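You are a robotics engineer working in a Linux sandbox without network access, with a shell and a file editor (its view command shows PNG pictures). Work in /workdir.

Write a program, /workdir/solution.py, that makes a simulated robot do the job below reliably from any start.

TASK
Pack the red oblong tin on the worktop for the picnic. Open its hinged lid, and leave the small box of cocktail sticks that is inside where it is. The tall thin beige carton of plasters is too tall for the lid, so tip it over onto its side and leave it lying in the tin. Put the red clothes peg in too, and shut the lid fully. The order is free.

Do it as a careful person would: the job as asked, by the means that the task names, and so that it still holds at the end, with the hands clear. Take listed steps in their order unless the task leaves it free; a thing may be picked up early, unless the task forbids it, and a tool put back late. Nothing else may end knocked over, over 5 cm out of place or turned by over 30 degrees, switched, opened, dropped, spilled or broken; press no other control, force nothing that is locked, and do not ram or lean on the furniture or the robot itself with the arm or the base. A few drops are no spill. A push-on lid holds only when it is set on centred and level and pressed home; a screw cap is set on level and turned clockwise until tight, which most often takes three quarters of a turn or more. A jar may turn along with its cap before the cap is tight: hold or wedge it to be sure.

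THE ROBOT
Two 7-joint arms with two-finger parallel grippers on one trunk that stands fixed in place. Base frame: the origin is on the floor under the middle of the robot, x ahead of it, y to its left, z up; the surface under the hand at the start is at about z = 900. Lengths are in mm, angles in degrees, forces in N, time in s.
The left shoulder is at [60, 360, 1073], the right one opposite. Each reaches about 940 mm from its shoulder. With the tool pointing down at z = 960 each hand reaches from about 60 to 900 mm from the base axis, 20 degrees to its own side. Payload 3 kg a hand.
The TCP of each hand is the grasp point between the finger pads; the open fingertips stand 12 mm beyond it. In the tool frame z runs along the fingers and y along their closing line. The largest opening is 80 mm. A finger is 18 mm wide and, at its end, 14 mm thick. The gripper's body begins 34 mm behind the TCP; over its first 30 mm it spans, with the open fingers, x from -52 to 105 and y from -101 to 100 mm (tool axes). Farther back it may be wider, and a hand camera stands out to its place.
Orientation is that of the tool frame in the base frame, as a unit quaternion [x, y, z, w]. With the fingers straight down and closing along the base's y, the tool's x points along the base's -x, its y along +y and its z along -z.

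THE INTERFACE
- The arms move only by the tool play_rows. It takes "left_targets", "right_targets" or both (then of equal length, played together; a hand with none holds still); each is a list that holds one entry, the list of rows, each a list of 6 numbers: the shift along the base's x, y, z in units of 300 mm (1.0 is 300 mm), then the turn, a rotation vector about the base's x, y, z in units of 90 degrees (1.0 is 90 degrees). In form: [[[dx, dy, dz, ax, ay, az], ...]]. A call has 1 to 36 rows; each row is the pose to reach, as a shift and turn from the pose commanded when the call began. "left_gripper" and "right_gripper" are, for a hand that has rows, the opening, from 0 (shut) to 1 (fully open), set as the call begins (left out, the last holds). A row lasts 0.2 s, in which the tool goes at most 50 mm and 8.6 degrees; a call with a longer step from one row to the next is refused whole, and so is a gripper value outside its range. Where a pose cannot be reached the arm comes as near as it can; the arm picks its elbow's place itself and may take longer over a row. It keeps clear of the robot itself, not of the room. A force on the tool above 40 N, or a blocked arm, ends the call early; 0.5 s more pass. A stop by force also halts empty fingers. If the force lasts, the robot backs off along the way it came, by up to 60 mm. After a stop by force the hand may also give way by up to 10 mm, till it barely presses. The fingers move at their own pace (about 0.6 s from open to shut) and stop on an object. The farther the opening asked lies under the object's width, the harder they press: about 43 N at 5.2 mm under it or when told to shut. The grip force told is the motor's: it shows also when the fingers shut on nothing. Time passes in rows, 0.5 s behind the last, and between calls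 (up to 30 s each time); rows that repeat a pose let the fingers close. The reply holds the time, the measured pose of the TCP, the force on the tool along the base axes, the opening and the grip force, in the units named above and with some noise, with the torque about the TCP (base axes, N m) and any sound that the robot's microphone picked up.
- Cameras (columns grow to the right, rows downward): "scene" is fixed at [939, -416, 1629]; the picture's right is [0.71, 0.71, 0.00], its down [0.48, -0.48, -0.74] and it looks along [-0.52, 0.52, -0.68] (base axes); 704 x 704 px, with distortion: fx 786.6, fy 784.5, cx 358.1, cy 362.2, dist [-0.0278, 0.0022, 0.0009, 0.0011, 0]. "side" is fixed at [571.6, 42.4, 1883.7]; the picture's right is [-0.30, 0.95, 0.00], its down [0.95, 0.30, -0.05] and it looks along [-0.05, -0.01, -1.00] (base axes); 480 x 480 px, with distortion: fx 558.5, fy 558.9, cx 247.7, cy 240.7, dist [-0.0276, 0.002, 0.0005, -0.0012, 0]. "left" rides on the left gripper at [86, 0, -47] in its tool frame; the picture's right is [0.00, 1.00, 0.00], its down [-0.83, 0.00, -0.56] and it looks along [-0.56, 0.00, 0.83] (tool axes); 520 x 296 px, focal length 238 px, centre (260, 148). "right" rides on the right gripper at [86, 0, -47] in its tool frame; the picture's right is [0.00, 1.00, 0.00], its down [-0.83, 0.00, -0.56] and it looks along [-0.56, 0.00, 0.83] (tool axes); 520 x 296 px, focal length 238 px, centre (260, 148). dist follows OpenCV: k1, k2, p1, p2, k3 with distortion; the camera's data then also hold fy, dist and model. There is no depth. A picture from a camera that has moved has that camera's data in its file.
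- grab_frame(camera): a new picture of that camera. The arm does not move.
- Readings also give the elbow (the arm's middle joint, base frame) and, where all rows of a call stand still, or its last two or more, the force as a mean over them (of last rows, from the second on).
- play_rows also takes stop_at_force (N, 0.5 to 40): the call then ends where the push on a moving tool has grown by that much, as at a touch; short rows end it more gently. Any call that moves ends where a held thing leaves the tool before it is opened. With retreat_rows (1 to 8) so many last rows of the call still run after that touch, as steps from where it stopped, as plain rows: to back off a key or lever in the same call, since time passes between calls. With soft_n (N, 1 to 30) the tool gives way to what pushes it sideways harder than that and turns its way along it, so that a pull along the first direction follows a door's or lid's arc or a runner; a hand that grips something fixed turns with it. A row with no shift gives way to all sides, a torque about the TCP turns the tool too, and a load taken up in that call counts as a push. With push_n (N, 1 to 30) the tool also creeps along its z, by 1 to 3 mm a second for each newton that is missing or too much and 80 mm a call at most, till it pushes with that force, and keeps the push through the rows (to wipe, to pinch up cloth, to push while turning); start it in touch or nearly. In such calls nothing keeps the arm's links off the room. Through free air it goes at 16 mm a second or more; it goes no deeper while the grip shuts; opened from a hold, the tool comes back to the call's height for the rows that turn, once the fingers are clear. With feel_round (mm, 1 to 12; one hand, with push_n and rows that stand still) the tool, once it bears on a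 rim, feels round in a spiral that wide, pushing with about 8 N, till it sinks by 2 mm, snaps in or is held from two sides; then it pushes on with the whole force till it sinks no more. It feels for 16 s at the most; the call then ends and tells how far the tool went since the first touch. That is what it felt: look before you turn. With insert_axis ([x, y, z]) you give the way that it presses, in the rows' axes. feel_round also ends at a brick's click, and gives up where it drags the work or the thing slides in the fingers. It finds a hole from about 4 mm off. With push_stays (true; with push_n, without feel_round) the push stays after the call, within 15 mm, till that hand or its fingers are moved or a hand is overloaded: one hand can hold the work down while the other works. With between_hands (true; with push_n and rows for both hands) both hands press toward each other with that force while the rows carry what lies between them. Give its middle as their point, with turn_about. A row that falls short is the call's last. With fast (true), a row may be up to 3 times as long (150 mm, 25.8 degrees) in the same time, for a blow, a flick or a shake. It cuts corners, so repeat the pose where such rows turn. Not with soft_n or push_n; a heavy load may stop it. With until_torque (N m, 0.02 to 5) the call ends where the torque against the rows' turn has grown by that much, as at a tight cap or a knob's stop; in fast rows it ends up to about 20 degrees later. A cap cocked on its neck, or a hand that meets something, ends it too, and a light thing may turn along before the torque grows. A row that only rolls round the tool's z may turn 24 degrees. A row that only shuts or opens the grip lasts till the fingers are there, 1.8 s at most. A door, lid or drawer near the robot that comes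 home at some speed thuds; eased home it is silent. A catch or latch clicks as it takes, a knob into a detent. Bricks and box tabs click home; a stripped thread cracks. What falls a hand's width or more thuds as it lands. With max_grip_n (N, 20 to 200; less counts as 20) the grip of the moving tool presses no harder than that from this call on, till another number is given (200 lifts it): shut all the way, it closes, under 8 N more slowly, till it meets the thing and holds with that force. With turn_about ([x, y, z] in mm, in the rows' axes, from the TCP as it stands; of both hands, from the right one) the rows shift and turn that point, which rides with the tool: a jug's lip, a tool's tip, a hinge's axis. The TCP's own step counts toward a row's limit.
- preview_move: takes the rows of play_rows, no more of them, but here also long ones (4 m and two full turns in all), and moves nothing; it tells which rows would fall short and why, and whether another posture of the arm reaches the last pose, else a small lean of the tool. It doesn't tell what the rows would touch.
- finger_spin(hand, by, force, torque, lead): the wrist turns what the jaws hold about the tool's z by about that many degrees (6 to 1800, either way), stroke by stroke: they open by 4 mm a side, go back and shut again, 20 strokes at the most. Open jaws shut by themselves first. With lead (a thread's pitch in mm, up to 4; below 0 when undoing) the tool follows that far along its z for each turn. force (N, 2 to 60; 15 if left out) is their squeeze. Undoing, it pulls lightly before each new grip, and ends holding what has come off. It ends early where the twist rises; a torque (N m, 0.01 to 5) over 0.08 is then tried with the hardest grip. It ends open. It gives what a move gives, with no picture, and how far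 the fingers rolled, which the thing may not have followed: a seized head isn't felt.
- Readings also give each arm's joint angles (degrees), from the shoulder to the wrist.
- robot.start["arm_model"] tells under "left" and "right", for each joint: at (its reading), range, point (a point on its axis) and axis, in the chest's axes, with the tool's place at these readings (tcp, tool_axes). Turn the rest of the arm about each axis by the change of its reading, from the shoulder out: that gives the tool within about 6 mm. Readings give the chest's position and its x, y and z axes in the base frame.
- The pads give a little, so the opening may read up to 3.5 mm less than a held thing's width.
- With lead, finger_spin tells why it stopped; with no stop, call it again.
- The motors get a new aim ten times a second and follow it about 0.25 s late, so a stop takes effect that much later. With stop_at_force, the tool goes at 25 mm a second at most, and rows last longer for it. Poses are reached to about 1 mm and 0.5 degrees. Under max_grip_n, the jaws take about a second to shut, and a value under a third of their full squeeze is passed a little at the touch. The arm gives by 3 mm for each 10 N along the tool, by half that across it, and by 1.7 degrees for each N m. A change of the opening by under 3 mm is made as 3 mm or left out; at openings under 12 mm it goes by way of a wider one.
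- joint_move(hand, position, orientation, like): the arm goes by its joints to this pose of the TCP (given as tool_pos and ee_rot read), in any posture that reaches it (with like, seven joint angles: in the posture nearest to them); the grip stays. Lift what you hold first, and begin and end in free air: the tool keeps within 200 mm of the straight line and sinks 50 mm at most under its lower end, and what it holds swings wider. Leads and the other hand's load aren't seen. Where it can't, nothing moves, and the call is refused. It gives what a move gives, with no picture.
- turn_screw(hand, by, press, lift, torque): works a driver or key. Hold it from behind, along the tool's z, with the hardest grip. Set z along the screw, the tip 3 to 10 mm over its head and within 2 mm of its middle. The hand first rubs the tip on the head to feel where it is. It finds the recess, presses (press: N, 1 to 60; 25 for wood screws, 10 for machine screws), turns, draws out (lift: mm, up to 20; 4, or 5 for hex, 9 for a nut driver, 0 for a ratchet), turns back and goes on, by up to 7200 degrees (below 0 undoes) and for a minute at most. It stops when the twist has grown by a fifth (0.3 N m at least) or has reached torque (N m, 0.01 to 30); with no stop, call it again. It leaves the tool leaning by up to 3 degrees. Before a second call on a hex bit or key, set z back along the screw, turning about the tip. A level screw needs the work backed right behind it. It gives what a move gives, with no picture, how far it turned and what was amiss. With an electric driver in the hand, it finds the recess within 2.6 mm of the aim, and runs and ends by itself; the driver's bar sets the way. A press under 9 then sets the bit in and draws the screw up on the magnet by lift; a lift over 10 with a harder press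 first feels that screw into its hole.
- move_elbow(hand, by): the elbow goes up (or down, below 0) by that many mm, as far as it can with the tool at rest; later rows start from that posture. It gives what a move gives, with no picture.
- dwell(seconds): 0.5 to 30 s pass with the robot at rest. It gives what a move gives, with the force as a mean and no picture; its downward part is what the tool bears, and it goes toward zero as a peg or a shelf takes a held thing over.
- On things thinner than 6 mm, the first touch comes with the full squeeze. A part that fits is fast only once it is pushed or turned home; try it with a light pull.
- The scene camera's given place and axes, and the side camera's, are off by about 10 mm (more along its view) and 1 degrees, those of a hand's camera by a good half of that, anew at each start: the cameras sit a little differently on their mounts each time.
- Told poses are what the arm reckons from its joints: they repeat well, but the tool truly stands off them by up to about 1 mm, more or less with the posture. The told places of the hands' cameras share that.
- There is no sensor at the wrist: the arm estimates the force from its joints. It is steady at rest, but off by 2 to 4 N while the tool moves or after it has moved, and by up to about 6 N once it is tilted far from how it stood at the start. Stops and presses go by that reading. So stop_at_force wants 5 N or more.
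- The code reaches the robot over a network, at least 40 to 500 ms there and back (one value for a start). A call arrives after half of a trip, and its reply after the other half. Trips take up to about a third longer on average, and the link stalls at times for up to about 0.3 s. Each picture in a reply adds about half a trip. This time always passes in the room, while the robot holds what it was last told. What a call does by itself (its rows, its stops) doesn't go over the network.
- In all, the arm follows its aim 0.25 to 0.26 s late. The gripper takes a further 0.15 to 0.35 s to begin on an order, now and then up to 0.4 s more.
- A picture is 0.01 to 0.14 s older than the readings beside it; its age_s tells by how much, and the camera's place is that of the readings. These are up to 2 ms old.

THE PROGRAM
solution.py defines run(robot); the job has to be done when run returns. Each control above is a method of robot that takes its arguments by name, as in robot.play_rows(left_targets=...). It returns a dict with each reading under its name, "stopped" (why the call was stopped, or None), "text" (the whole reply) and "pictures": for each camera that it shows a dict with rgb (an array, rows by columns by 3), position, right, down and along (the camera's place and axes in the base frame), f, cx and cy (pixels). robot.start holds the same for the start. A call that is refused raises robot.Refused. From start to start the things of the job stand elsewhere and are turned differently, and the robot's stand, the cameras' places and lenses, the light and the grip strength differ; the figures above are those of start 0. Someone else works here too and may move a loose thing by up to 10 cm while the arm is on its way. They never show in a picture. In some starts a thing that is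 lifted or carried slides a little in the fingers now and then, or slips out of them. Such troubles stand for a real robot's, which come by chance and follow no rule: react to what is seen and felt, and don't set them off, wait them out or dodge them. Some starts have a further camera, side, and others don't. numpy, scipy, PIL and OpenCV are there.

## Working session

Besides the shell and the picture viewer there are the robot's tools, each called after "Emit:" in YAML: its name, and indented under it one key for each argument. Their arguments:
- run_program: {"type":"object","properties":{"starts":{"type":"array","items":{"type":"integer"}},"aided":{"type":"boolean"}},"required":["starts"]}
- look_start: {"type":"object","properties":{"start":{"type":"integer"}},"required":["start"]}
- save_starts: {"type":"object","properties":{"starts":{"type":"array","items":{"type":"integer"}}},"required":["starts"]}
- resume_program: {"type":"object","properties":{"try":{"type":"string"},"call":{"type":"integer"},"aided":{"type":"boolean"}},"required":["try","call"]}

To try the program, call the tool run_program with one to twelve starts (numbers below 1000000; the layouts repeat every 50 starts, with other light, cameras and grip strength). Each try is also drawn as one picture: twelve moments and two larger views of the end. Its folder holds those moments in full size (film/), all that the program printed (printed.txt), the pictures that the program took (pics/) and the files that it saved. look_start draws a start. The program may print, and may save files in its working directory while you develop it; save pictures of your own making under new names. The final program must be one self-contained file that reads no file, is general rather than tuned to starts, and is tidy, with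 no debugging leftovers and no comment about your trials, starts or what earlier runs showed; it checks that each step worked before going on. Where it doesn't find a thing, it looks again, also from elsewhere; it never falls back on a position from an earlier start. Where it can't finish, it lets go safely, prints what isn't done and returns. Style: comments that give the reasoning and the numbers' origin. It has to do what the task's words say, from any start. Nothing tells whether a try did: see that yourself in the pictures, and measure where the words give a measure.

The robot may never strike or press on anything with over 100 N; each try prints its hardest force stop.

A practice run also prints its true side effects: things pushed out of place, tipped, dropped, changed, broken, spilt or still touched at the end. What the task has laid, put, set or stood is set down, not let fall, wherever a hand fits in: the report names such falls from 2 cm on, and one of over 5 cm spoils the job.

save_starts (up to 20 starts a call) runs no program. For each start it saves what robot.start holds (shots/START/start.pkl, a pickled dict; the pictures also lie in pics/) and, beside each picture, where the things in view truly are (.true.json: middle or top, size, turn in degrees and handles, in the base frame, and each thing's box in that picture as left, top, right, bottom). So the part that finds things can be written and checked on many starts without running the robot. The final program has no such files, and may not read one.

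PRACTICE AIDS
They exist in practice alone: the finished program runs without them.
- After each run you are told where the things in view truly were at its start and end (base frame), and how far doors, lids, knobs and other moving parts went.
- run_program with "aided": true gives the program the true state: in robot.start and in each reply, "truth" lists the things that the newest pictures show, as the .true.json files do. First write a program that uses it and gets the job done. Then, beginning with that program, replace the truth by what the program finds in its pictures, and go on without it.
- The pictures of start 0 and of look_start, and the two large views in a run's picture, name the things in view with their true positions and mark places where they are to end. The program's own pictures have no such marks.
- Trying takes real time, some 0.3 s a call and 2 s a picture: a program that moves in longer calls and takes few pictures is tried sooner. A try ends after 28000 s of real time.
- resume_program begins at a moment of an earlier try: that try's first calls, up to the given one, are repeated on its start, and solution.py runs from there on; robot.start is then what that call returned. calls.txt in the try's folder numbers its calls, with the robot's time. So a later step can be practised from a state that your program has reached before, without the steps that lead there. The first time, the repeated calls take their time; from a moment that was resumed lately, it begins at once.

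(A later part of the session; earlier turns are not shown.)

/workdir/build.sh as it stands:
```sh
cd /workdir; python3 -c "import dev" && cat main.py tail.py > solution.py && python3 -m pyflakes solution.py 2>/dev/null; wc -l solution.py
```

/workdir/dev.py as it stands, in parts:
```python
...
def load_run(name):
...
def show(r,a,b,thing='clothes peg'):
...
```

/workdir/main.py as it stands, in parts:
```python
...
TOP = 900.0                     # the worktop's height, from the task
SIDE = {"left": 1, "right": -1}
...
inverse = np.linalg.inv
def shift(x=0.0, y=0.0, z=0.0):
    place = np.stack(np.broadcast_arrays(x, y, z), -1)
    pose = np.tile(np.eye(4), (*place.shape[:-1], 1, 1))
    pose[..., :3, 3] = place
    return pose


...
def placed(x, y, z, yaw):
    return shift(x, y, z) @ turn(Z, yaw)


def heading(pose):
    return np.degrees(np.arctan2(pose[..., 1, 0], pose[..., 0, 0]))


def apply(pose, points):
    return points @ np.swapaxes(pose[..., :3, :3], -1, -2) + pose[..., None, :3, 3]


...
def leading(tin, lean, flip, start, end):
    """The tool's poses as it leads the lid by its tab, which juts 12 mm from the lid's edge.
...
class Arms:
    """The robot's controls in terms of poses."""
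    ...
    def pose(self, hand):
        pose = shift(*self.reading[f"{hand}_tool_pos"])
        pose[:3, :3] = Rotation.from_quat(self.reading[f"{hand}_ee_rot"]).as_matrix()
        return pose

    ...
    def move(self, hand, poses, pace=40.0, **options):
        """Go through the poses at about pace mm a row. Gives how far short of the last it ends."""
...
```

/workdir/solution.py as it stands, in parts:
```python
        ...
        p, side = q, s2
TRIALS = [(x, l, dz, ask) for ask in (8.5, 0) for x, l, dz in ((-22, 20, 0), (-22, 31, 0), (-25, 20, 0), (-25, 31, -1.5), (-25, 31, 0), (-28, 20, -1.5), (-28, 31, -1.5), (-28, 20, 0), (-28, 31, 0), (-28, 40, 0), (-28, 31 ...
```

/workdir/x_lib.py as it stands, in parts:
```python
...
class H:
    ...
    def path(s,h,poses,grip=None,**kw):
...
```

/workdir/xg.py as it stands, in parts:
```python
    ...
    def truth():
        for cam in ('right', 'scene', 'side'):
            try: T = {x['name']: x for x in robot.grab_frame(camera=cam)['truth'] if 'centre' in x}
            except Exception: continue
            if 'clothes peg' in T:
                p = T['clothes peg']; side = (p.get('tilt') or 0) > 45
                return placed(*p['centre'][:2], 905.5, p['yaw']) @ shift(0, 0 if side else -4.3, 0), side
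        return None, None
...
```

```bash
cd /workdir; cat t13.py; python3 t13.py $(ls runs | grep -E '^(009|012|013)_') 2>&1 | cut -c1-170
```

```text
from dev import *
# every peg grip: where the tool was in the peg's true frame, and the outcome
def peg_true(v):
    p=v.truth.get('clothes peg'); 
    if p is None: return None
    return placed(*p['centre'],p['yaw'])@shift(0,-4.3,0), p.get('tilt')
for r in sorted(sum([glob.glob('runs/'+a+'*') for a in sys.argv[1:]],[])):
    V,C=load_run(r[5:])
    for i,v in enumerate(V[:-1]):
        if 'take' in v.where[-2:] and V[i+1].where[-2:]==v.where[-2:] and 'take' in V[i+1].where[-2:] and not 18<V[i+1].opening<30 and v.opening>30 and not (v.opening in (80,) and 0) and abs(v.opening-60)>1.5:
            a=peg_true(v); b=peg_true(V[i+1])
            if a is None: continue
            T=inverse(a[0])@V[i+1].tool; lean=np.degrees(np.arctan2(-T[0,2],-T[2,2])); sk=(heading(T@turn(Z,90))-90+90)%180-90
            if abs(T[0,3])<16 and V[i+1].opening>8: continue
            d='?' if b is None else (inverse(a[0])@b[0])[:3,3].round()
            print(r[5:],'v%d'%i,'tcp',T[:3,3].round(1),'lean %.0f skew %.0f'%(lean,sk),'tilt',a[1],'w',V[i+1].opening,'moved',d)
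009_start0 v13 tcp [-22.5   0.1  12. ] lean 20 skew 0 tilt 0 w 0.7 moved [-53. -65.   0.]
009_start0 v39 tcp [-29.    0.6  11.8] lean -20 skew -0 tilt 0 w 10.4 moved [-0.  0.  1.]
009_start1 v14 tcp [-21.1  -0.9  10.2] lean -0 skew -0 tilt 0 w 10.8 moved [-0.  0.  1.]
009_start1 v26 tcp [-27.6  -0.5  11. ] lean -31 skew 0 tilt 0 w 10.5 moved [0. 0. 1.]
009_start11 v13 tcp [-21.4   0.4  10. ] lean 0 skew 37 tilt 0 w 9.4 moved [ 3. 18.  1.]
009_start11 v35 tcp [-21.6   0.3   9.6] lean 0 skew -0 tilt 0 w 10.8 moved [ 0. -1.  1.]
009_start11 v40 tcp [-29.1  -0.6  11.4] lean -20 skew -1 tilt 0 w 10.4 moved [-0. -1.  1.]
009_start11 v13 tcp [-21.4   0.4  10. ] lean 0 skew 37 tilt 0 w 9.4 moved [ 3. 18.  1.]
009_start11 v35 tcp [-21.6   0.3   9.6] lean 0 skew -0 tilt 0 w 10.8 moved [ 0. -1.  1.]
009_start11 v40 tcp [-29.1  -0.6  11.4] lean -20 skew -1 tilt 0 w 10.4 moved [-0. -1.  1.]
009_start13 v36 tcp [-25.4   0.4  12.6] lean -26 skew 0 tilt 0 w 10.6 moved [ 0. -0.  1.]
009_start13 v36 tcp [-25.4   0.4  12.6] lean -26 skew 0 tilt 0 w 10.6 moved [ 0. -0.  1.]
009_start2 v13 tcp [-20.7  -0.7  11.5] lean 16 skew -36 tilt 0 w 10.4 moved [ -2. -15.   1.]
009_start2 v25 tcp [-29.2  -0.8  12.1] lean -31 skew -0 tilt 0 w 10.4 moved [ 0. -1.  1.]
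009_start4 v20 tcp [-26.1  -0.5  13.3] lean -26 skew 0 tilt 0 w 10.6 moved [ 0. -0.  1.]
009_start7 v13 tcp [-20.1   1.3  10.4] lean 0 skew 55 tilt 0 w 7.3 moved [ 3. 30.  1.]
009_start7 v36 tcp [-5.6  0.2  9.9] lean -0 skew -0 tilt 0 w 0.0 moved [25. 96.  0.]
009_start7 v47 tcp [-22.3  -0.2  12.1] lean 19 skew -18 tilt 0 w 10.4 moved [ 2. -9.  1.]
009_start7 v81 tcp [-29.2   0.8  11.5] lean -26 skew -0 tilt 0 w 10.4 moved [-0.  0.  1.]
009_start9 v20 tcp [-30.3  -0.4  11.4] lean -26 skew -0 tilt 0 w 10.3 moved [0. 0. 1.]
012_start22 v23 tcp [-21.   -1.   10.9] lean 19 skew -1 tilt 0 w 10.6 moved [ 1. -1.  1.]
012_start22 v28 tcp [-21.4  -1.8  11.1] lean 20 skew 1 tilt 0 w 10.6 moved [ 0. -0.  1.]
012_start22 v33 tcp [-21.2  -0.5  11.2] lean 20 skew -0 tilt 0 w 10.6 moved [-0.  0.  1.]
012_start22 v60 tcp [-29.2  -0.7  11.8] lean -40 skew -0 tilt 0 w 0.0 moved [152.  -0.  -3.]
012_start22 v91 tcp [-29.6   4.9  13.8] lean -31 skew -4 tilt 90 w 10.6 moved [-1. -1.  0.]
012_start23 v21 tcp [-29.3   0.9  12.6] lean -26 skew -0 tilt 0 w 10.3 moved [1. 1. 1.]
012_start3 v21 tcp [-28.8  -0.5  11.9] lean -40 skew 0 tilt 0 w 10.2 moved [-0.  0.  1.]
012_start39 v18 tcp [-21.4  -0.   12.2] lean 20 skew 0 tilt 0 w 10.8 moved [0. 0. 1.]
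012_start39 v26 tcp [-28.   -0.3  11.9] lean -26 skew -0 tilt 0 w 10.5 moved [-0. -1.  1.]
012_start39 v18 tcp [-21.4  -0.   12.2] lean 20 skew 0 tilt 0 w 10.8 moved [0. 0. 1.]
012_start39 v26 tcp [-28.   -0.3  11.9] lean -26 skew -0 tilt 0 w 10.5 moved [-0. -1.  1.]
012_start6 v37 tcp [-21.7   0.7   9.2] lean 0 skew -0 tilt 0 w 11.0 moved [0. 1. 1.]
012_start8 v21 tcp [-29.3  -2.1  12.2] lean -31 skew 1 tilt 0 w 0.0 moved [-22.  48.   0.]
012_start8 v32 tcp [-28.7  -2.2  12.1] lean -31 skew -0 tilt 0 w 10.0 moved [ 4. -0.  1.]
013_start19 v21 tcp [-28.5   0.   12. ] lean -30 skew -1 tilt 0 w 0.0 moved [121. -69.  -3.]
013_start19 v37 tcp [-28.7   5.8  14.6] lean -26 skew -4 tilt 90 w 0.0 moved [-28.  92.   0.]
013_start19 v48 tcp [-29.5   5.2  15.2] lean -26 skew -4 tilt 90 w 10.6 moved [-1. -1.  0.]
013_start22 v26 tcp [-28.9   0.7  13.3] lean -31 skew -1 tilt 0 w 0.0 moved [70. 14.  0.]
013_start22 v42 tcp [-28.9   0.5  12.5] lean -31 skew 0 tilt 0 w 0.0 moved [51.  3.  0.]
013_start22 v53 tcp [-29.7  -0.4  11.9] lean -31 skew -0 tilt 0 w 0.0 moved [59.  2.  0.]
013_start30 v22 tcp [-28.6  -0.9  12.4] lean -40 skew 0 tilt 0 w 10.1 moved [0. 0. 1.]
013_start35 v16 tcp [-25.4  -0.3  13.4] lean -26 skew -0 tilt 0 w 0.0 moved [29.  2.  0.]
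013_start35 v32 tcp [-28.9  -1.2  12.2] lean -31 skew -1 tilt 0 w 6.3 moved [15.  0.  2.]
013_start38 v21 tcp [-27.8   0.   12. ] lean -26 skew -0 tilt 0 w 10.5 moved [ 0. -1.  1.]
013_start38 v38 tcp [ 30.2 218.8  10.2] lean 34 skew 47 tilt 0 w 68.5 moved [0. 0. 0.]
013_start5 v16 tcp [-30.3   0.9  12.5] lean -31 skew 0 tilt 0 w 10.1 moved [2. 1. 1.]
013_start6 v13 tcp [-4.8 -0.9  9.7] lean -0 skew 0 tilt 0 w 0.0 moved [-35. -84.   0.]
013_start6 v31 tcp [-28.9   0.   12.6] lean -40 skew -0 tilt 0 w 10.1 moved [0. 0. 1.]
013_start6 v48 tcp [-23.8   0.3  12. ] lean -26 skew 0 tilt 0 w 10.7 moved [1. 1. 1.]
013_start6 v60 tcp [-21.9   1.1  11.5] lean 20 skew -1 tilt 0 w 10.7 moved [0. 1. 1.]
013_start6 v65 tcp [-29.    0.1  11.8] lean -40 skew 0 tilt 0 w 0.0 moved [96.  3.  0.]
013_start6 v76 tcp [-28.5  -0.4  11.8] lean -40 skew 0 tilt 0 w 10.1 moved [ 0. -1.  1.]
```

```bash
cd /workdir; python3 - <<'E'
s=open('solution.py').read()
s=s[:s.index('TRIALS = [(x')]
s+="""TRIALS = [(x, l, dz, 0) for x in (-29, -26, -23, -31) for l, dz in ((20, 0), (20, -1.5), (26, -1.5), (31, -1.5), (40, -1.5), (31, -0.7), (40, -0.7), (26, -0.7), (23, 0), (46, -1.5), (46, 0))]
"""
open('solution.py','w').write(s)
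E
tail -2 solution.py
```

```text
        p, side = q, s2
TRIALS = [(x, l, dz, 0) for x in (-29, -26, -23, -31) for l, dz in ((20, 0), (20, -1.5), (26, -1.5), (31, -1.5), (40, -1.5), (31, -0.7), (40, -0.7), (26, -0.7), (23, 0), (46, -1.5), (46, 0))]
```

Emit:
resume_program:
  try: "013_start22"
  call: 103
  aided: true

```text
start 22: the program ran to its end; ended at 838 s after 296 calls; force stops 2, the hardest at 46 N; side effects: none; picture: runs/015_start22/film.png
truly, at the start (base frame, mm): crackers tin lid middle [653.0, -21.0, 985.0], turned to -0.0 degrees (shut 0.0, open 105.0); fabric plasters box middle [628.0, 132.0, 955.0], turned 111.0 degrees; clothes peg middle [753.0, -444.0, 905.0], turned 115.0 degrees; crackers tin middle [653.0, -20.0, 940.0], turned -32.0 degrees
truly, at the end (base frame, mm): crackers tin lid middle [696.0, 91.0, 1047.0], turned to 94.1 degrees (shut 0.0, open 105.0); fabric plasters box middle [581.0, 200.0, 935.0], turned -134.0 degrees; crackers tin top [660.0, 29.0, 904.0], turned -30.0 degrees; clothes peg middle [588.0, -77.0, 905.0], turned 79.0 degrees; crackers tin middle [660.0, 29.0, 940.0], turned -30.0 degrees; clothes peg jaw middle [596.0, -80.0, 905.0], turned to -0.0 degrees (shut 0.0, open 17.0); cocktail sticks box middle [650.0, 29.0, 916.0], turned 165.0 degrees; linen top drawer middle [710.0, -51.0, 770.0], slid to 0.0 (shut 0.0, open 380.0); juice glass middle [840.0, -220.0, 945.0], turned 0.0 degrees; orange half middle [860.0, -70.0, 929.0], turned 0.0 degrees; fruit board middle [860.0, -30.0, 905.0], turned 0.0 degrees; egg middle [824.0, -348.0, 931.0], turned 0.0 degrees; orange half middle [860.0, 10.0, 929.0], turned 0.0 degrees; egg middle [824.0, -400.0, 931.0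], turned 0.0 degrees; egg middle [876.0, -348.0, 931.0], turned 0.0 degrees; egg tray middle [850.0, -400.0, 921.0], turned -90.0 degrees
truly, parts that move: crackers tin lid turns from 0 (shut) to 105 (open) degrees: -0 at the start, -0 to 105 on the way, 94.1 at the end; clothes peg jaw turns from 0 (shut) to 17 (open) degrees: -0 at the start, -0 to -0 on the way, -0 at the end; linen top drawer slides from 0 (shut) to 380 (open) mm: 0 at the start, 0 to 0 on the way, 0 at the end; linen second drawer slides from 0 (shut) to 380 (open) mm: 0 at the start, 0 to 0 on the way, 0 at the end
```

```bash
cd /workdir; cat runs/015_start22/log.txt
```

```text
-29 20 0 0 z+0.2 F1 w 10.2 gf 18.1 moved [-0.  0.] 
-29 20 -1.5 0 z+0.1 F5 w 10.4 gf 18.4 moved [ 0. -0.] 
-29 26 -1.5 0 z+0.3 F4 w 10.4 gf 20.7 moved [ 0. -0.] 
-29 31 -1.5 0 z-0.0 F1 w 10.4 gf 19.1 moved [0. 1.] 
-29 40 -1.5 0 z+0.0 F4 w 0.0 gf 16.4 moved [ 99. -16.] 
-29 31 -0.7 0 z+0.1 F3 w 10.4 gf 17.2 moved [0. 0.] 
-29 40 -0.7 0 z-0.3 F3 w 10.2 gf 18.7 moved [-0. -1.] 
-29 26 -0.7 0 z-0.7 F3 w 10.4 gf 17.8 moved [0. 0.] 
-29 23 0 0 z-0.1 F3 w 10.4 gf 17.1 moved [-0.  0.] 
-29 46 -1.5 0 z+0.1 F2 w 10.0 gf 21.5 moved [ 1. -0.] 
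-29 46 0 0 z-0.1 F1 w 0.0 gf 1.3 moved [42. -1.] 
-26 20 0 0 z-0.1 F3 w 10.6 gf 18.9 moved [0. 0.] 
-26 20 -1.5 0 z+0.0 F2 w 10.6 gf 17.6 moved [0. 0.] 
-26 26 -1.5 0 z+0.3 F3 w 10.4 gf 18.7 moved [0. 0.] 
-26 31 -1.5 0 z+0.3 F2 w 10.6 gf 17.6 moved [0. 0.] 
-26 40 -1.5 0 z-0.1 F2 w 0.0 gf 29.9 moved [59.  4.] 
-26 31 -0.7 0 z+0.2 F2 w 0.0 gf 30.4 moved [40.  2.] 
-26 40 -0.7 0 z+0.5 F0 w 10.0 gf 20.4 moved [ 1. -0.] 
-26 26 -0.7 0 z+0.3 F1 w 10.4 gf 19.8 moved [ 1. -0.] 
-26 23 0 0 z+0.3 F1 w 10.6 gf 19.3 moved [-0.  0.] 
-26 46 -1.5 0 z+0.4 F2 w 10.4 gf 18.1 moved [0. 1.] 
-26 46 0 0 z-0.5 F3 w 10.2 gf 18.9 moved [2. 1.] 
-23 20 0 0 z-0.1 F1 w 10.8 gf 18.2 moved [-0.  0.] 
-23 20 -1.5 0 z+0.2 F3 w 10.8 gf 17.8 moved [-0.  0.] 
-23 26 -1.5 0 z+0.1 F4 w 11.0 gf 18.3 moved [-0.  0.] 
-23 31 -1.5 0 z+0.2 F3 w 10.8 gf 17.4 moved [ 1. -0.] 
-23 40 -1.5 0 z+0.1 F1 w 10.2 gf 20.3 moved [ 5. -1.] 
-23 31 -0.7 0 z-0.5 F2 w 10.6 gf 18.3 moved [2. 1.] 
-23 40 -0.7 0 z-0.5 F1 w 0.0 gf 29.4 moved [62.  1.] 
-23 26 -0.7 0 z+0.1 F2 w 11.0 gf 17.5 moved [0. 0.] 
-23 23 0 0 z+0.3 F1 w 10.8 gf 18.6 moved [0. 1.] 
-23 46 -1.5 0 z-0.0 F1 w 0.0 gf 3.6 moved [89. -2.] 
lost -23 46 0 0 10.2
```

```bash
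cd /workdir; cut -c1-200 runs/013_start5/log.txt | head -40; python3 -c "
from dev import *
show('013_start5',64,80)"
```

```text
   34 v7 tin (589.7 22.4 900.0|-171.6 p-0.0) 0.00 0.62
   34 v7 carton (711.2 309.1 955.0|14.6 p-0.0)h110 0.62
   34 v7 peg (603.1 -164.9 905.5|140.1 p-0.0)h11 0.70
   34 v7 lettering [None 0.04]
   70 v7 move carton left (681.0 200.0 935.0|106.1 p90.0) 10.00 (652.7 228.3 955.0|-45.0 p-75.0)
   74 v8 carton (711.7 309.1 955.0|14.2 p-0.0)h110 0.77 (711.2 308.9 955.0|14.2 p-0.0)h110 0.77
   82 v9 width 24.20 25
   83 v10 width 24.20 25
   93 v11 width 24.20 25
   95 v11 put short 1.24 None
  101 v12 carton (681.0 200.0 935.0|134.7 p-0.0)h70 0.75 (680.6 200.5 935.0|134.7 p-0.0)h70 0.75
  101 v12 lid left -10.00 0.00
  115 v13 tin (591.7 21.9 900.0|-171.6 p-0.0) 0.00 0.54
  129 v13 lid short 0.63 27.80 None
  134 v13 lid left 0.00 0.00
  135 v14 tin (588.7 20.4 900.0|-171.6 p-0.0) 70.70 0.50
  144 v14 push short 0.90 None
  148 v15 tin (587.7 21.4 900.0|-171.6 p-0.0) 103.70 0.59
  148 v15 inside sticks (596.9 -42.8 916.5|1.7 p-0.0)h25 0.58 (0.3 64.9 16.5|173.4 p-0.0)
  154 v15 move peg right (570.5 0.6 927.3|-171.6 p31.0) 0 (588.7 3.3 951.0|-171.6 p-0.0)
  158 v16 peg (603.6 -164.9 905.5|140.5 p-0.0)h11 0.74 (603.6 -164.9 905.5|140.5 p-0.0)h11 0.74
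  165 v17 width 10.10 10
  166 v18 width 10.10 10
  168 v18 call 75 STOP {'heard': 'thud'}
  172 v18 MISHAP the right hand met something or lost what it held
  204 v26 tin (587.7 21.1 900.0|-172.1 p-0.0) 103.55 0.60
  229 v27 tin (587.2 21.1 900.0|-171.8 p-0.0) 104.15 0.59
  229 v27 inside carton (627.4 -56.6 916.5|7.0 p-0.0)h25 0.18 (-28.6 82.6 16.5|178.7 p-0.0)
  229 v27 inside peg (529.3 94.5 909.5|94.5 p-0.0)h11 0.08 (46.7 -81.0 9.5|-93.8 p-0.0)
  229 v27 carton (680.5 199.9 935.0|134.7 p-0.0)h70 0.68
  229 v27 peg (812.4 -343.1 905.5|87.5 p-0.0)h11 0.05
  258 v31 peg (812.5 -346.3 905.5|-85.6 p-0.0)h11 0.04
  258 v31 MISHAP the peg isn't to be seen
  295 v39 tin (588.0 21.1 900.0|-171.9 p-0.0) 103.25 0.59
  324 v40 tin (588.0 20.6 900.0|-171.9 p-0.0) 104.15 0.65
  324 v40 inside carton (628.6 -56.7 916.5|10.6 p-0.0)h25 0.22 (-29.4 82.3 16.5|-177.5 p-0.0)
  324 v40 inside peg (528.6 87.3 909.5|-176.3 p-0.0)h11 0.07 (49.3 -74.4 9.5|-4.4 p-0.0)
  324 v40 carton (680.5 199.9 935.0|134.7 p-0.0)h70 0.68
  324 v40 peg (812.2 -401.3 905.5|-88.0 p-0.0)h11 0.04
  350 v44 peg (812.2 -313.5 905.5|-86.0 p-0.0)h11 0.03
013_start5
  64 l 17 1.0 t 153.7 [420.7, 499.5, 1249.8] F [0.6, 1.5, -0.8] w 79.6  
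  66 r 14 0.45 t 157.2 [652.3, -206.0, 1074.1] F [-0.5, -2.3, -1.8] w 35.6  
  67 r 3 0.45 t 158.4 [652.4, -205.9, 977.2] F [-1.2, -1.5, -0.8] w 35.6  
  68 look v16 [([600.0, -167.0, 905.0], 140.0, 0)]
  69 r 15 stop t 162.1 [625.0, -183.1, 916.6] F [0.9, -3.0, -0.4] w 35.6  
  70 r 8 max_ 0.0 t 164.7 [625.0, -183.1, 916.6] F [0.9, -3.1, -0.4] w 10.1  
  71 look v17 [([598.0, -166.0, 906.0], 140.0, 0)]
  72 r 4 stop t 166.2 [625.3, -182.8, 936.1] F [2.0, -1.1, -2.5] w 10.1  
  73 look v18 [([599.0, -166.0, 925.0], 140.0, 0)]
  74 r 6 t 168.1 [625.3, -182.5, 1086.1] F [1.2, -0.9, -2.0] w 10.1  
  75 r 13 t 170.3 [601.1, -62.7, 1087.2] F [1.4, -2.1, -1.0] w 0.0 row 9 (right hand): the held thing left the tool; thud
  76 r 8 max_ 0.0 t 172.4 [601.5, -62.5, 1087.1] F [0.5, -1.7, -1.5] w 0.0  
  77 r 8 1.0 t 174.6 [589.8, -119.6, 1199.9] F [-0.7, -0.6, 0.1] w 79.3  
  78 look v19 [([148.0, 137.0, 51.0], 79.0, 180)]
  79 r 9 1.0 t 177.1 [559.7, -380.7, 1199.8] F [-2.1, -0.8, -1.5] w 79.3  
  80 look v20 [([148.0, 137.0, 51.0], 79.0, 180)]
```

```bash
cd /workdir; cat > t14.py <<'E'
from dev import *
# every loss of a held thing: where it was, where it landed
for r in sorted(set(sum([glob.glob('runs/'+a+'*') for a in sys.argv[1:]],[]))):
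    if not os.path.exists(r+'/log.pkl'): continue
    V,C=load_run(r[5:])
    for n,(name,k,o) in enumerate(C,1):
        if name=='play_rows' and o['stopped'] and 'left the tool' in o['stopped']:
            h='left' if 'left_targets' in k else 'right'
            before=[v for v in V if v.call<n][-1]; w=before.opening
            thing='clothes peg' if w<16 or 68<w<74 else 'fabric plasters box' if w<26 else 'tab'
            after=[v.truth[thing] for v in V if v.call>n and thing in v.truth][:1]
            b=before.truth.get(thing,{})
            T=shift(*o[h+'_tool_pos']); T[:3,:3]=Rotation.from_quat(o[h+'_ee_rot']).as_matrix()
            print(r[5:],n,h[0],thing[:7],'w0',w,'w',o[h+'_width'],'tool',np.round(o[h+'_tool_pos']),'yaw %.0f'%heading(T),o['stopped'][11:18],'of',len(k[h+'_targets'][0]),'before',b.get('centre'),b.get('yaw'),'after',[(a['centre'],a['yaw'],a.get('tilt')) for a in after])
E
python3 t14.py 007 008 009 010 011 012 013 2>&1 | cut -c1-230
```

```text
009_start7 51 r clothes w0 7.3 w 0.0 tool [ 770. -171.  932.] yaw 164 row 4 ( of 4 before [807.0, -179.0, 906.0] -21.0 after [([841.0, -161.0, 905.0], 5.0, 0)]
009_start7 186 r clothes w0 12.5 w 0.0 tool [ 682. -281. 1094.] yaw 179 row 7 ( of 8 before [688.0, -276.0, 925.0] -1.0 after [([732.0, -353.0, 902.0], 112.0, 90)]
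009_start7 217 r clothes w0 10.6 w 0.0 tool [ 734. -360. 1025.] yaw -53 row 4 ( of 5 before [728.0, -354.0, 922.0] 134.0 after [([739.0, -340.0, 905.0], 118.0, 0)]
012_start22 348 l fabric  w0 24.4 w 1.8 tool [ 594.  186. 1100.] yaw 136 row 1 ( of 20 before [582.0, 199.0, 954.0] -124.0 after [([617.0, 160.0, 935.0], -45.0, 90)]
012_start22 397 l fabric  w0 24.0 w 10.6 tool [ 625.  239. 1074.] yaw 0 row 5 ( of 6 before [624.0, 240.0, 935.0] 110.0 after [([626.0, 245.0, 935.0], -89.0, 90)]
012_start3 95 r clothes w0 10.2 w 0.0 tool [ 702. -274. 1187.] yaw 159 row 20  of 20 before [723.0, -357.0, 926.0] 45.0 after [([667.0, -173.0, 909.0], -131.0, 180)]
012_start6 32 l fabric  w0 24.4 w 12.2 tool [ 655.  366. 1088.] yaw 68 row 4 ( of 4 before [671.0, 381.0, 975.0] 43.0 after [([663.0, 361.0, 955.0], 47.0, 1)]
012_start6 68 l fabric  w0 24.4 w 19.1 tool [ 649.  345. 1096.] yaw 72 row 4 ( of 4 before [665.0, 360.0, 976.0] 47.0 after [([635.0, 318.0, 955.0], 54.0, 0)]
013_start22 221 l clothes w0 13.2 w 5.0 tool [ 547.  -61. 1011.] yaw 60 row 4 ( of 4 before [544.0, -57.0, 926.0] 57.0 after [([185.0, -160.0, 5.0], -170.0, 180)]
013_start38 115 l fabric  w0 24.5 w 15.2 tool [ 682.  201. 1050.] yaw 66 row 3 ( of 3 before [682.0, 201.0, 954.0] -24.0 after [([640.0, 224.0, 912.0], 157.0, 90)]
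013_start38 207 l tab w0 45.0 w 24.8 tool [ 752.   34. 1044.] yaw -162 row 10  of 18 before None None after []
013_start5 75 r clothes w0 10.1 w 0.0 tool [ 601.  -63. 1087.] yaw 173 row 9 ( of 13 before [599.0, -166.0, 925.0] 140.0 after [([148.0, 137.0, 51.0], 79.0, 180)]
013_start6 127 l clothes w0 10.1 w 0.0 tool [ 718.   19. 1062.] yaw 87 row 2 ( of 20 before [725.0, 42.0, 924.0] 68.0 after [([784.0, 52.0, 905.0], -99.0, 0)]
013_start6 182 l clothes w0 10.7 w 0.0 tool [ 703.    7. 1037.] yaw 87 row 11  of 20 before [683.0, -45.0, 926.0] -135.0 after [([665.0, -25.0, 905.0], -84.0, 0)]
013_start6 311 l tab w0 44.7 w 26.1 tool [ 714.  107. 1042.] yaw 97 row 10  of 18 before None None after []
```

```bash
cd /workdir; for s in 6 38; do grep -n -B6 -A8 "didn't go all" runs/013_start$s/log.txt | head -24 | cut -c1-160; done; python3 -c "
from dev import *
show('013_start38',200,212,'crackers tin');show('013_start6',304,316,'crackers tin'); show('013_start19',1,0)
V,C=load_run('013_start19'); show('013_start19',len(C)-17,len(C)-8,'crackers tin')"
```

```text
99-  747 v85 tin (707.2 168.7 900.0|-83.7 p-0.0) 102.95 0.66
100-  747 v85 inside carton (668.2 164.6 939.0|101.9 p-0.0)h70 0.62 (-0.2 -39.2 39.0|-174.4 p-0.0)
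101-  754 v85 lid left -10.00 0.00
102-  757 v86 tin (707.7 167.2 900.0|-83.4 p-0.0) 104.75 0.46
103-  772 v86 call 311 STOP {}
104-  775 v86 lid short 54.18 26.10 STOP
105:  780 v86 MISHAP the lid didn't go all the way
106-  817 v94 tin (708.2 166.2 900.0|94.5 p-0.0) 0.00 0.34
107-  817 v94 MISHAP the tin isn't to be seen
108-  883 v102 tin (708.2 166.0 900.0|94.5 p-0.0) 0.00 0.34
109-  883 v102 MISHAP the tin isn't to be seen
110-  946 v110 tin (708.5 166.5 900.0|94.5 p-0.0) 0.00 0.34
111-  946 v110 MISHAP the tin isn't to be seen
112- 1008 v118 tin (708.5 165.8 900.0|94.5 p-0.0) 0.00 0.33
113- 1008 v118 MISHAP the tin isn't to be seen
68-  542 v52 tin (692.8 14.7 900.0|18.6 p-0.0) 103.70 0.64
69-  542 v52 inside carton (699.9 -8.7 939.0|18.4 p-0.0)h70 0.76 (-0.7 -24.5 39.0|-0.2 p-0.0)
70-  542 v52 lid left -10.00 0.00
71-  551 v53 tin (694.3 14.2 900.0|18.3 p-0.0) 104.90 0.59
72-  567 v53 call 207 STOP {}
73-  570 v53 lid short 56.37 24.80 STOP
74:  576 v53 MISHAP the lid didn't go all the way
75-  616 v61 tin (695.6 16.4 900.0|-161.7 p-0.0) 0.00 0.40
76-  616 v61 lettering [0.02 None]
77-  652 v61 lid left -10.00 0.00
78-  658 v62 tin (696.6 22.4 900.0|15.0 p-0.0) 0.00 0.01
79-  658 v62 MISHAP the tin isn't where it was
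80-  700 v70 tin (695.5 16.4 900.0|-161.9 p-0.0) 0.00 0.40
81-  700 v70 lettering [0.02 None]
82-  731 v70 lid left -10.00 0.00
013_start38
  200 l 20 0.5625 t 548.8 [593.1, 29.2, 1179.1] F [-1.3, -0.2, 0.6] w 45.0  
  201 l 6 0.5625 t 551.1 [584.9, -21.1, 1191.9] F [-1.6, 0.1, -0.1] w 45.0  
  202 look v53 [([692.0, 14.0, 940.0], 109.0, 0)]
  203 l 3 0.5625 t 553.6 [585.6, -21.9, 1172.6] F [-1.6, 0.3, 0.6] w 45.0  
  204 l 11 stop t 556.8 [593.6, -18.0, 1122.1] F [-0.8, -1.1, 1.0] w 45.0  
  205 l 8 max_ 0.3225 t 560.4 [593.6, -18.0, 1122.4] F [-0.4, -2.1, -0.5] w 27.9  
  206 l 20 stop t 567.0 [719.6, 23.9, 1100.1] F [1.8, 0.0, 6.2] w 27.9  
  207 l 18 stop t 570.4 [752.0, 33.8, 1044.3] F [-2.6, 0.5, -0.6] w 24.8 row 10 (left hand): the held thing left the tool; 
  208 l 8 max_ 0.5625 t 573.4 [751.9, 33.9, 1044.3] F [-2.6, 0.5, -0.7] w 45.0  
  209 l 6 stop t 575.6 [747.3, 32.1, 1074.1] F [-1.4, 0.0, 0.0] w 45.0  
  210 l 6 1.0 t 577.7 [590.2, 120.3, 1199.4] F [-1.1, 0.4, -0.2] w 80.0  
  211 look v54 [([696.0, 16.0, 940.0], 108.0, 0)]
  212 l 9 1.0 t 581.2 [559.1, 380.4, 1200.5] F [-2.6, -0.5, 0.7] w 80.0  
013_start6
  305 l 9 0.5625 t 757.4 [695.1, 280.5, 1192.2] F [-1.7, 0.0, 0.5] w 44.7  
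  306 look v86 [([707.0, 168.0, 940.0], 6.0, 0)]
  307 l 3 0.5625 t 759.0 [694.5, 280.5, 1172.9] F [0.0, 0.2, 0.4] w 44.7  
  308 l 11 stop t 762.6 [695.9, 271.7, 1121.5] F [-0.8, -0.2, 0.9] w 44.7  
  309 l 8 max_ 0.3225 t 765.6 [695.6, 271.3, 1121.6] F [-0.4, -0.1, 0.3] w 27.8  
  310 l 20 stop t 771.8 [710.2, 139.1, 1099.2] F [0.6, -2.3, 5.6] w 27.8  
  311 l 18 stop t 775.1 [714.4, 107.1, 1042.0] F [-0.1, 0.1, 0.2] w 26.1 row 10 (left hand): the held thing left the tool; 
  312 l 8 max_ 0.5625 t 777.5 [714.3, 107.1, 1042.0] F [-0.1, 0.1, 0.3] w 45.2  
  313 l 7 stop t 779.6 [714.1, 112.3, 1071.4] F [0.8, 0.6, -2.1] w 45.2  
  314 l 1 t 780.4 [713.6, 111.9, 1075.7] F [0.2, 0.9, -2.2] w 45.2  
  315 l 20 1.0 t 785.0 [596.3, 120.4, 1193.7] F [0.2, -1.6, -0.3] w 80.0  
  316 l 1 1.0 t 785.9 [589.8, 120.0, 1199.4] F [-0.5, -0.7, -0.9] w 80.0  
013_start19
013_start19
  205 r 9 1.0 t 546.4 [648.5, -18.4, 1142.3] F [-1.1, -1.3, -0.7] w 79.5  
  206 look v57 [([670.0, -57.0, 940.0], -12.0, 0)]
  207 r 15 1.0 t 551.0 [420.4, -499.9, 1250.4] F [0.8, -0.9, -1.3] w 79.5  
  209 l 14 0.5625 t 554.7 [694.1, 52.9, 1191.8] F [-1.8, 0.8, 2.1] w 44.6  
  210 look v58 [([670.0, -57.0, 940.0], -12.0, 0)]
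  211 l 3 0.5625 t 556.5 [694.2, 52.5, 1172.4] F [-2.6, 0.8, 3.0] w 44.6  
  212 l 11 stop t 559.4 [692.9, 44.8, 1122.4] F [-1.7, 0.6, 3.3] w 44.6  
  213 l 8 max_ 0.3225 t 562.0 [692.8, 44.8, 1122.6] F [-1.5, 0.4, 3.1] w 27.8  
  214 l 20 stop t 568.3 [665.4, -85.0, 1098.5] F [-0.7, -1.8, 5.2] w 27.8  
```

```bash
cd /workdir; python3 - <<'E'
from dev import *
# all lid leads: tin movement, forces
for r in sorted(glob.glob('runs/009*')+glob.glob('runs/01[23]*')):
    if not os.path.exists(r+'/log.pkl'): continue
    V,C=load_run(r[5:])
    for n,(name,k,o) in enumerate(C,1):
        if name=='play_rows' and any(abs(k.get(h+'_gripper',0)-0.3225)<1e-6 for h in SIDE):
            h='left' if 'left_targets' in k else 'right'
            b=[v for v in V if v.call<n][-1]; a=[v for v in V if v.call>n and 'crackers tin' in v.truth][:1]
            if b.scene.angle<60 or 'crackers tin' not in b.truth: continue
            t=b.truth['crackers tin']; T=placed(*t['centre'][:2],TOP,t['yaw']-90)
            out=[]
            for m in range(n,n+3):
                o=C[m-1][2]; 
                P=shift(*o[h+'_tool_pos']); P[:3,:3]=Rotation.from_quat(o[h+'_ee_rot']).as_matrix(); P=inverse(T)@P
                out.append('%s F%s w%.1f'%(P[:3,3].round(0),(T[:3,:3].T@o[h+'_contact_force']).round(0),o[h+'_width']))
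            d=(inverse(T)@placed(*a[0].truth['crackers tin']['centre'],a[0].truth['crackers tin']['yaw']-90)) if a else None
            print(r[5:],'lean %.0f'%np.degrees(np.arcsin(-P[0,2])),'est',(inverse(T)@b.scene.tin)[:2,3].round(),*out,'tin moved',None if d is None else d[:2,3].round())
E
```

```text
012_start22 lean 30 est [0. 1.] [-99.   0. 227.] F[-1. -1.  1.] w27.6 [ 33.   1. 193.] F[-1. -0.  4.] w27.8 [80.  1. 92.] F[-3. -2.  7.] w27.8 tin moved None
012_start23 lean -0 est [-1.  1.] [-98.   0. 225.] F[ 0. -1.  3.] w27.8 [ 33.   1. 193.] F[-0. -1.  2.] w27.9 [77.  1. 92.] F[-0. -1.  7.] w27.8 tin moved None
012_start3 lean -10 est [-0.  0.] [-103.    1.  222.] F[-1.  0.  3.] w27.9 [ 29.   1. 199.] F[ 0. -0.  5.] w27.9 [76. -0. 94.] F[-2.  1. 10.] w27.9 tin moved None
012_start39 lean -0 est [-0.  0.] [-100.   -2.  225.] F[-2. -1.  3.] w28.0 [ 32.   1. 196.] F[-1. -1.  3.] w28.0 [78.  1. 92.] F[-1.  1.  8.] w28.0 tin moved None
012_start8 lean 0 est [-1.  0.] [-106.   -0.  223.] F[-1.  0.  2.] w27.9 [ 26.  -2. 200.] F[-1. -3.  4.] w27.9 [76. -2. 92.] F[ 0. -3.  9.] w27.9 tin moved None
013_start19 lean -10 est [0. 1.] [-104.    1.  223.] F[-0. -2.  3.] w27.8 [ 28.   1. 198.] F[ 2. -0.  5.] w27.8 [75.  2. 94.] F[-2. -2.  2.] w27.8 tin moved None
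013_start35 lean -0 est [-0.  1.] [-101.   -0.  225.] F[-2. -0.  0.] w27.6 [ 30.   1. 195.] F[-1.  0.  1.] w28.0 [76.  1. 91.] F[0. 0. 4.] w28.0 tin moved None
013_start38 lean -10 est [1. 0.] [-103.    2.  222.] F[-1. -2. -0.] w27.9 [ 29.   0. 200.] F[ 2. -1.  6.] w27.9 [ 63.  -1. 144.] F[-2.  1. -1.] w24.8 tin moved [4. 1.]
013_start6 lean -10 est [-1.  0.] [-104.   -1.  222.] F[ 0. -0.  0.] w27.8 [ 29.   0. 199.] F[2. 0. 6.] w27.8 [ 61.   1. 142.] F[-0. -0.  0.] w26.1 tin moved [2. 1.]
```

```bash
cd /workdir; python3 - <<'E'
from dev import *
V,C=load_run('013_start38')
k=C[205][1]; print(list(k), np.array(k['left_targets'][0])[[0,-1]])
v=V[53]; print(v.scene.tin.round(3).tolist(), v.scene.angle)
print([x for x in C[201][2]['truth'] if 'lid' in x['name']])
open('xl.py','w').write('''
def note(*a): pass
def run(robot):
    A = Arms(robot); h = 'left'; f = open('log.txt', 'w')
    tin = np.array(%r)
    way = leading(tin, -10, 0, %r, 0)[1:]
    for i in range(0, len(way), 3):
        A.move(h, way[i:i + 3], 7.0, stop_at_force=12); r = A.reading
        T = robot.grab_frame(camera='scene')['truth']
        if i in (12, 21, 24): robot.grab_frame(camera='left')
        t = [x for x in T if x['name'] == 'crackers tin' and 'centre' in x][0]; l = [x for x in T if 'tin lid' in x['name']][0]
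        P = inverse(tin) @ A.pose(h)
        print(i, P[:3, 3].round(1), 'F', (tin[:3, :3].T @ r['left_contact_force']).round(1), 'w', r['left_width'], r['left_grip_force'], apply(inverse(tin), np.array([t['centre']]))[0].round(1), t.get('tilt'), {a: b for a, b in l.items() if a not in ('name', 'box', 'size')}, bool(r['stopped']), file=f, flush=True)
''' % (v.scene.tin.tolist(), float(V[54].scene.angle if V[54].scene.angle>50 else 104.9)))
E
cat main.py xl.py > solution.py
```

```text
['left_targets', 'stop_at_force'] [[ 0.02  0.    0.    0.   -0.   -0.  ]
 [ 0.41  0.14 -0.08  0.   -0.   -0.  ]]
[[0.948, -0.319, 0.0, 692.775], [0.319, 0.948, 0.0, 14.738], [0.0, 0.0, 1.0, 900.0], [0.0, 0.0, 0.0, 1.0]] 103.69999999999999
[{'name': 'crackers tin lid', 'centre': [613.0, -13.0, 1045.0], 'handles': [[597.0, -18.0, 1114.0]], 'moves': 'turns', 'axis': [0.32, -0.95, 0.0], 'pivot': [631.0, -7.0, 982.0], 'now': 104.3, 'shut_open': [0.0, 105.0]}]
```

Emit:
resume_program:
  try: "013_start38"
  call: 205
  aided: true

```text
start 38: the program ran to its end; ended at 595 s after 27 calls; force stops 0; side effects: crackers tin lid is still touched; picture: runs/016_start38/film.png
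truly, at the start (base frame, mm): crackers tin lid middle [690.0, 12.0, 985.0], turned to -0.0 degrees (shut 0.0, open 105.0); fabric plasters box middle [581.0, 183.0, 955.0], turned -52.0 degrees; clothes peg middle [774.0, -163.0, 905.0], turned 45.0 degrees; crackers tin middle [689.0, 12.0, 940.0], turned 109.0 degrees; clothes peg jaw middle [779.0, -170.0, 905.0], turned to -0.0 degrees (shut 0.0, open 17.0)
truly, at the end (base frame, mm): crackers tin lid middle [699.0, 16.0, 985.0], turned to -0.0 degrees (shut 0.0, open 105.0); fabric plasters box middle [705.0, -7.0, 939.0], turned -123.0 degrees; clothes peg middle [706.0, 53.0, 909.0], turned 20.0 degrees; crackers tin middle [698.0, 16.0, 940.0], turned 109.0 degrees; clothes peg jaw middle [708.0, 44.0, 909.0], turned to -0.0 degrees (shut 0.0, open 17.0); orange half middle [910.0, 60.0, 929.0], turned 0.0 degrees; orange half middle [910.0, -20.0, 929.0], turned 0.0 degrees; fruit board middle [910.0, 20.0, 905.0], turned 0.0 degrees; linen top drawer middle [760.0, -1.0, 770.0], slid to 0.0 (shut 0.0, open 380.0); milk jug middle [890.0, 252.0, 955.0], turned 130.0 degrees; juice glass middle [890.0, -170.0, 945.0], turned 0.0 degrees; coffee mill drawer middle [1077.0, 180.0, 932.0], slid to -0.0 (shut 0.0, open 75.0); teaspoon middle [900.0, 350.0, 904.0], turned 10.0 degrees; egg middle [874.0, -298.0, 931.0], turned 0.0 degrees; coffee mill middle [1100.0, 180.0, 996.0], turned -90.0 degrees; egg middle [926.0, -298.0, 931.0], turned 0.0 degrees
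truly, parts that move: crackers tin lid turns from 0 (shut) to 105 (open) degrees: -0 at the start, -0 to 104.3 on the way, -0 at the end; clothes peg jaw turns from 0 (shut) to 17 (open) degrees: -0 at the start, -0 to -0 on the way, -0 at the end; egg boiler switch turns from 0 (shut) to 30 (open) degrees: -0 at the start, -0 to -0 on the way, -0 at the end; linen top drawer slides from 0 (shut) to 380 (open) mm: 0 at the start, 0 to 0 on the way, 0 at the end; baking drawer slides from 0 (shut) to 380 (open) mm: 0 at the start, 0 to 0 on the way, 0 at the end; coffee mill drawer slides from 0 (shut) to 75 (open) mm: -0 at the start, -0 to -0 on the way, -0 at the end; milk frother button slides from 0 (shut) to 3 (open) mm: -0 at the start, -0 to -0 on the way, -0 at the end; linen second drawer slides from 0 (shut) to 380 (open) mm: 0 at the start, 0 to 0 on the way, 0 at the end
```

```bash
cd /workdir; sed -e "s/'moves.*'now'//; s/'shut_open.*}//; s/{'centre.*'handles'://" runs/016_start38/log.txt; ls runs/016_start38/pics
```

```text
0 [-82.2  -0.  226.3] F [-2.6  1.3  0.9] w 27.9 12.3 [-1.  -0.5 40. ] 0  [[618.0, -11.0, 1118.0]], : 94.7,  False
3 [-61.2  -0.5 228.3] F [-2.7  0.1 -1.6] w 27.9 11.5 [-0.  -0.8 41. ] 1  [[637.0, -5.0, 1120.0]], : 87.6,  False
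6 [-39.4   0.5 227.1] F [-1.3 -0.7 -1.2] w 27.9 12.1 [ 8.8  0.5 41. ] 1  [[658.0, 3.0, 1119.0]], : 81.8,  False
9 [-1.650e+01  1.000e-01  2.233e+02] F [-1.2  1.9  1.9] w 27.9 12.0 [19.3  0.1 40. ] 0  [[679.0, 10.0, 1115.0]], : 76.0,  False
12 [  4.2   0.  215.8] F [ 1.5 -0.5  8.3] w 27.9 11.4 [19.3  0.1 40. ] 0  [[699.0, 17.0, 1109.0]], : 66.6,  False
15 [ 22.1   0.2 199.6] F [-0.2  0.6  4.8] w 27.9 12.0 [12.9  0.1 48. ] 8  [[718.0, 23.0, 1090.0]], : 44.3,  False
18 [ 39.2   0.2 185.7] F [ 0.7 -1.6  5.4] w 27.6 11.8 [12.9  0.1 48. ] 7  [[734.0, 29.0, 1075.0]], : 34.8,  False
21 [ 52.7  -0.9 165.7] F [-0.3 -0.6  2. ] w 27.9 11.4 [ 4.1 -1.1 40. ] 0  [[747.0, 32.0, 1052.0]], : 29.9,  False
24 [ 63.6   0.7 146.8] F [-0.8  0.6 -0.6] w 24.8 0.0 [ 5.4 -0.5 40. ] 0  [[758.0, 36.0, 1032.0]], : 20.4,  True
27 [ 71.4   0.3 126.9] F [-1.8  0.8  0.5] w 24.8 0.1 [ 5.4 -0.5 40. ] 0  [[764.0, 38.0, 1010.0]], : 10.8,  False
30 [ 73.8  -0.4 104.7] F [-1.7  0.7  1.5] w 24.8 0.1 [ 5.4 -0.5 40. ] 0  [[766.0, 39.0, 984.0]], : 0.0,  False
33 [76.3  0.1 99.9] F [-1.5  0.4  2.4] w 24.8 0.0 [ 5.4 -0.5 40. ] 0  [[766.0, 39.0, 984.0]], : -0.0,  True
247_scene.json
247_scene.png
249_scene.json
249_scene.png
251_scene.json
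251_scene.png
253_scene.json
253_scene.png
255_scene.json
255_scene.png
256_left.json
256_left.png
258_scene.json
258_scene.png
260_scene.json
260_scene.png
262_scene.json
262_scene.png
263_left.json
263_left.png
265_scene.json
265_scene.png
266_left.json
266_left.png
268_scene.json
268_scene.png
270_scene.json
270_scene.png
272_scene.json
272_scene.png
```

```bash
cd /workdir; cat ed.py; cat plan_all.sh; cat t5.py; cat sim_all.sh; cat t12.py
```

```text
def sub(f,a,b,n=1):
    s=open(f).read(); assert s.count(a)>=1,(f,a); open(f,'w').write(s.replace(a,b) if n==0 else s.replace(a,b,n))
def between(f,a,b,new):
    s=open(f).read(); i=s.index(a); j=s.index(b,i) if b else len(s); open(f,'w').write(s[:i]+new+s[j:])
B,T,V,F,A,P,R,J=['/workdir/parts/%s.py'%n for n in '10_base 20_things 30_view 40_find 50_arm 60_plan 70_robot 80_job'.split()]
export OMP_NUM_THREADS=1; python3 -c "import dev"; (timeout 550 python3 t5.py $(seq 0 2 39) > my/p0.txt 2>&1 & sleep 2; timeout 550 python3 t5.py $(seq 1 2 39) > my/p1.txt 2>&1; wait); sort -n my/p0.txt my/p1.txt > my/p.txt
from dev import *
def scene_of(i):
    tin,c,p=true_scene(i)
    d=pickle.load(open('my/d.pkl','rb'))[i]
    return Scene(510+d,800+d,tin,0.,{'carton':c,'peg':p})
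ok=lambda h,w:True
def lev(sc,n,m):
    for k,(hi,_,dp) in [(0,LEEWAYS[0]),(1,LEEWAYS[1]),(2,LEEWAYS[-2]),(3,LEEWAYS[-1])]:
        s2=sc._replace(back=sc.back+dp)
        if sc.in_tin(m.goal): s2=when_packing(s2,n)
        if end_costs(s2,n,m.hand,m.grasp,m.goal[None],False)[0]<np.inf and end_costs(s2,n,m.hand,m.grasp,sc.things[n].pose[None],True)[0]<np.inf and whole_way(s2,n,m,hi): return k
def desc(sc,n,m):
    k=lev(sc,n,m); k='' if k==0 else '!%s'%k
    if sc.in_tin(m.goal):
        y=(inverse(sc.tin)@m.goal)[1,3]
        return ('C%s%.0f'%(m.hand[0],m.grasp.cost) if n=='carton' else 'P%s%.0f'%(m.hand[0],m.goal[2,3]-909.5))+'@%.0f'%y+k
    return '%s%s%.0f'%(n[0],m.hand[0],m.grasp.cost)+k
def after(sc,n,m):
    t=settled(Thing(m.goal,sc.things[n].size))
    if sc.in_tin(t.pose): t.pose[2,3]=TOP+FLOOR+t.size[2]/2
    return sc.having(n,t)
def stage(sc):
    out=''
    for _ in range(5):
        for n in('carton','peg'):
            m=plan_move(sc,n,ok)
            if m is None: out+=' %s-none'%n
            elif not sc.in_tin(m.goal):
                out+=' '+desc(sc,n,m); sc=after(sc,n,m); break
        else: break
    return sc,out
def pack(s2):
    out=''
    for _ in range(7):
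        W=[n for n in ('peg','carton') if n not in s2.inside()]
        if not W: return out
        for n in W:
            m=plan_move(s2,n,ok)
            if m: out+=' '+desc(s2,n,m); s2=after(s2,n,m); break
        else: break
    return out+' FAILS'
def opened(sc,sd=1): return sc._replace(angle=OPEN).having('sticks',Thing(sc.tin@shift(0,63*sd,16.5),STICKS))
if __name__=='__main__':
  for i in map(int,sys.argv[1:]):
    sc=scene_of(i); t0=time.time(); out='%d (%.0f %.0f %.0f)'%(i,*sc.tin[:2,3],heading(sc.tin))
    sc,o=stage(sc); out+=o
    for mn,a,e in ((leading,0,68),(pushing,68,104),(leading,105,0)):
        try: out+=' %.1s%d/%d'%plan_lid(sc._replace(angle=a),mn,e,ok)
        except GiveUp: out+=' LIDFAILS'
    for sd in (1,-1)[:1+(i%4==2)]: out+=' |'+pack(opened(sc,sd))
    print(out,'%.0fs'%(time.time()-t0),flush=True)
export OMP_NUM_THREADS=1; python3 -c "import dev"; (python3 t12.py $1 $(seq $2 2 $3) > my/s0.txt 2>&1 & sleep 2; python3 t12.py $1 $(seq $(($2+1)) 2 $3) > my/s1.txt 2>&1; wait); sort -n my/s0.txt my/s1.txt > my/s_$1.txt
# offline: the job's logic with perfect handling, and one random disturbance or slip
from t5 import *
M.note=lambda *a:None
class Sim(Job):
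    def __init__(s,sc,rng,what,when):
        s.scene=sc; s.out=''; s.rng=rng; s.what=what; s.when=when; s.unreached=[]
    def reachable(s,h,w): return True
    def disturb(s,name):
        sc=s.scene; old=sc.things[name]; size=FLAT if s.what=='flat' else old.size
        for _ in range(500):
            a=s.rng.uniform(0,6.283); r=s.rng.uniform(50,100) if s.what!='flat' else s.rng.uniform(0,60)
            p=placed(old.pose[0,3]+r*np.cos(a),old.pose[1,3]+r*np.sin(a),TOP+size[2]/2,s.rng.uniform(0,360))
            pts=solid(Thing(p,size))
            if pts[:,0].min()>sc.front+10 and pts[:,0].max()<sc.back-25 and not sc.in_tin(p) and room_round(p[None],size,sc.without(name).boxes()[1:])[0]>15: break
        s.scene=sc.having(name,Thing(p,size)); s.out+=' *%s(%.0f %.0f %.0f g%.0f b%.0f)'%(s.what[0],*p[:2,3],heading(p),room_round(p[None],size,sc.tin_boxes())[0],sc.back-p[0,3])
    def transfer(s,n,m):
        if n==('peg' if s.what=='peg' else 'carton') and s.when is not None and (s.when==0 or s.scene.angle>90):
            s.when=None; return s.disturb(n)
        s.out+=' '+desc(s.scene,n,m); s.scene=after(s.scene,n,m)
    def lead_lid(s,end):
        plan_lid(s.scene,leading,end,s.reachable); s.scene=s.scene._replace(angle=end); s.out+='' if end else ' shut'
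    def push_lid(s):
        plan_lid(s.scene,pushing,OPEN,s.reachable); s.scene=opened(s.scene); s.out+=' |'
    def press_lid(s): pass
if __name__=='__main__':
  for k in map(int,sys.argv[2:]):
    i=k%40; S=Sim(scene_of(i),np.random.default_rng(k),sys.argv[1],(k//40+k)%2); t0=time.time()
    try:
        for _ in range(14):
            if S.step(): break
        else: S.out+=' LOOPS'
    except GiveUp as e: S.out+=' FAILS '+str(e)[:32]
    print(k,S.out.removesuffix(' shut'),'%.0fs'%(time.time()-t0),flush=True)
```

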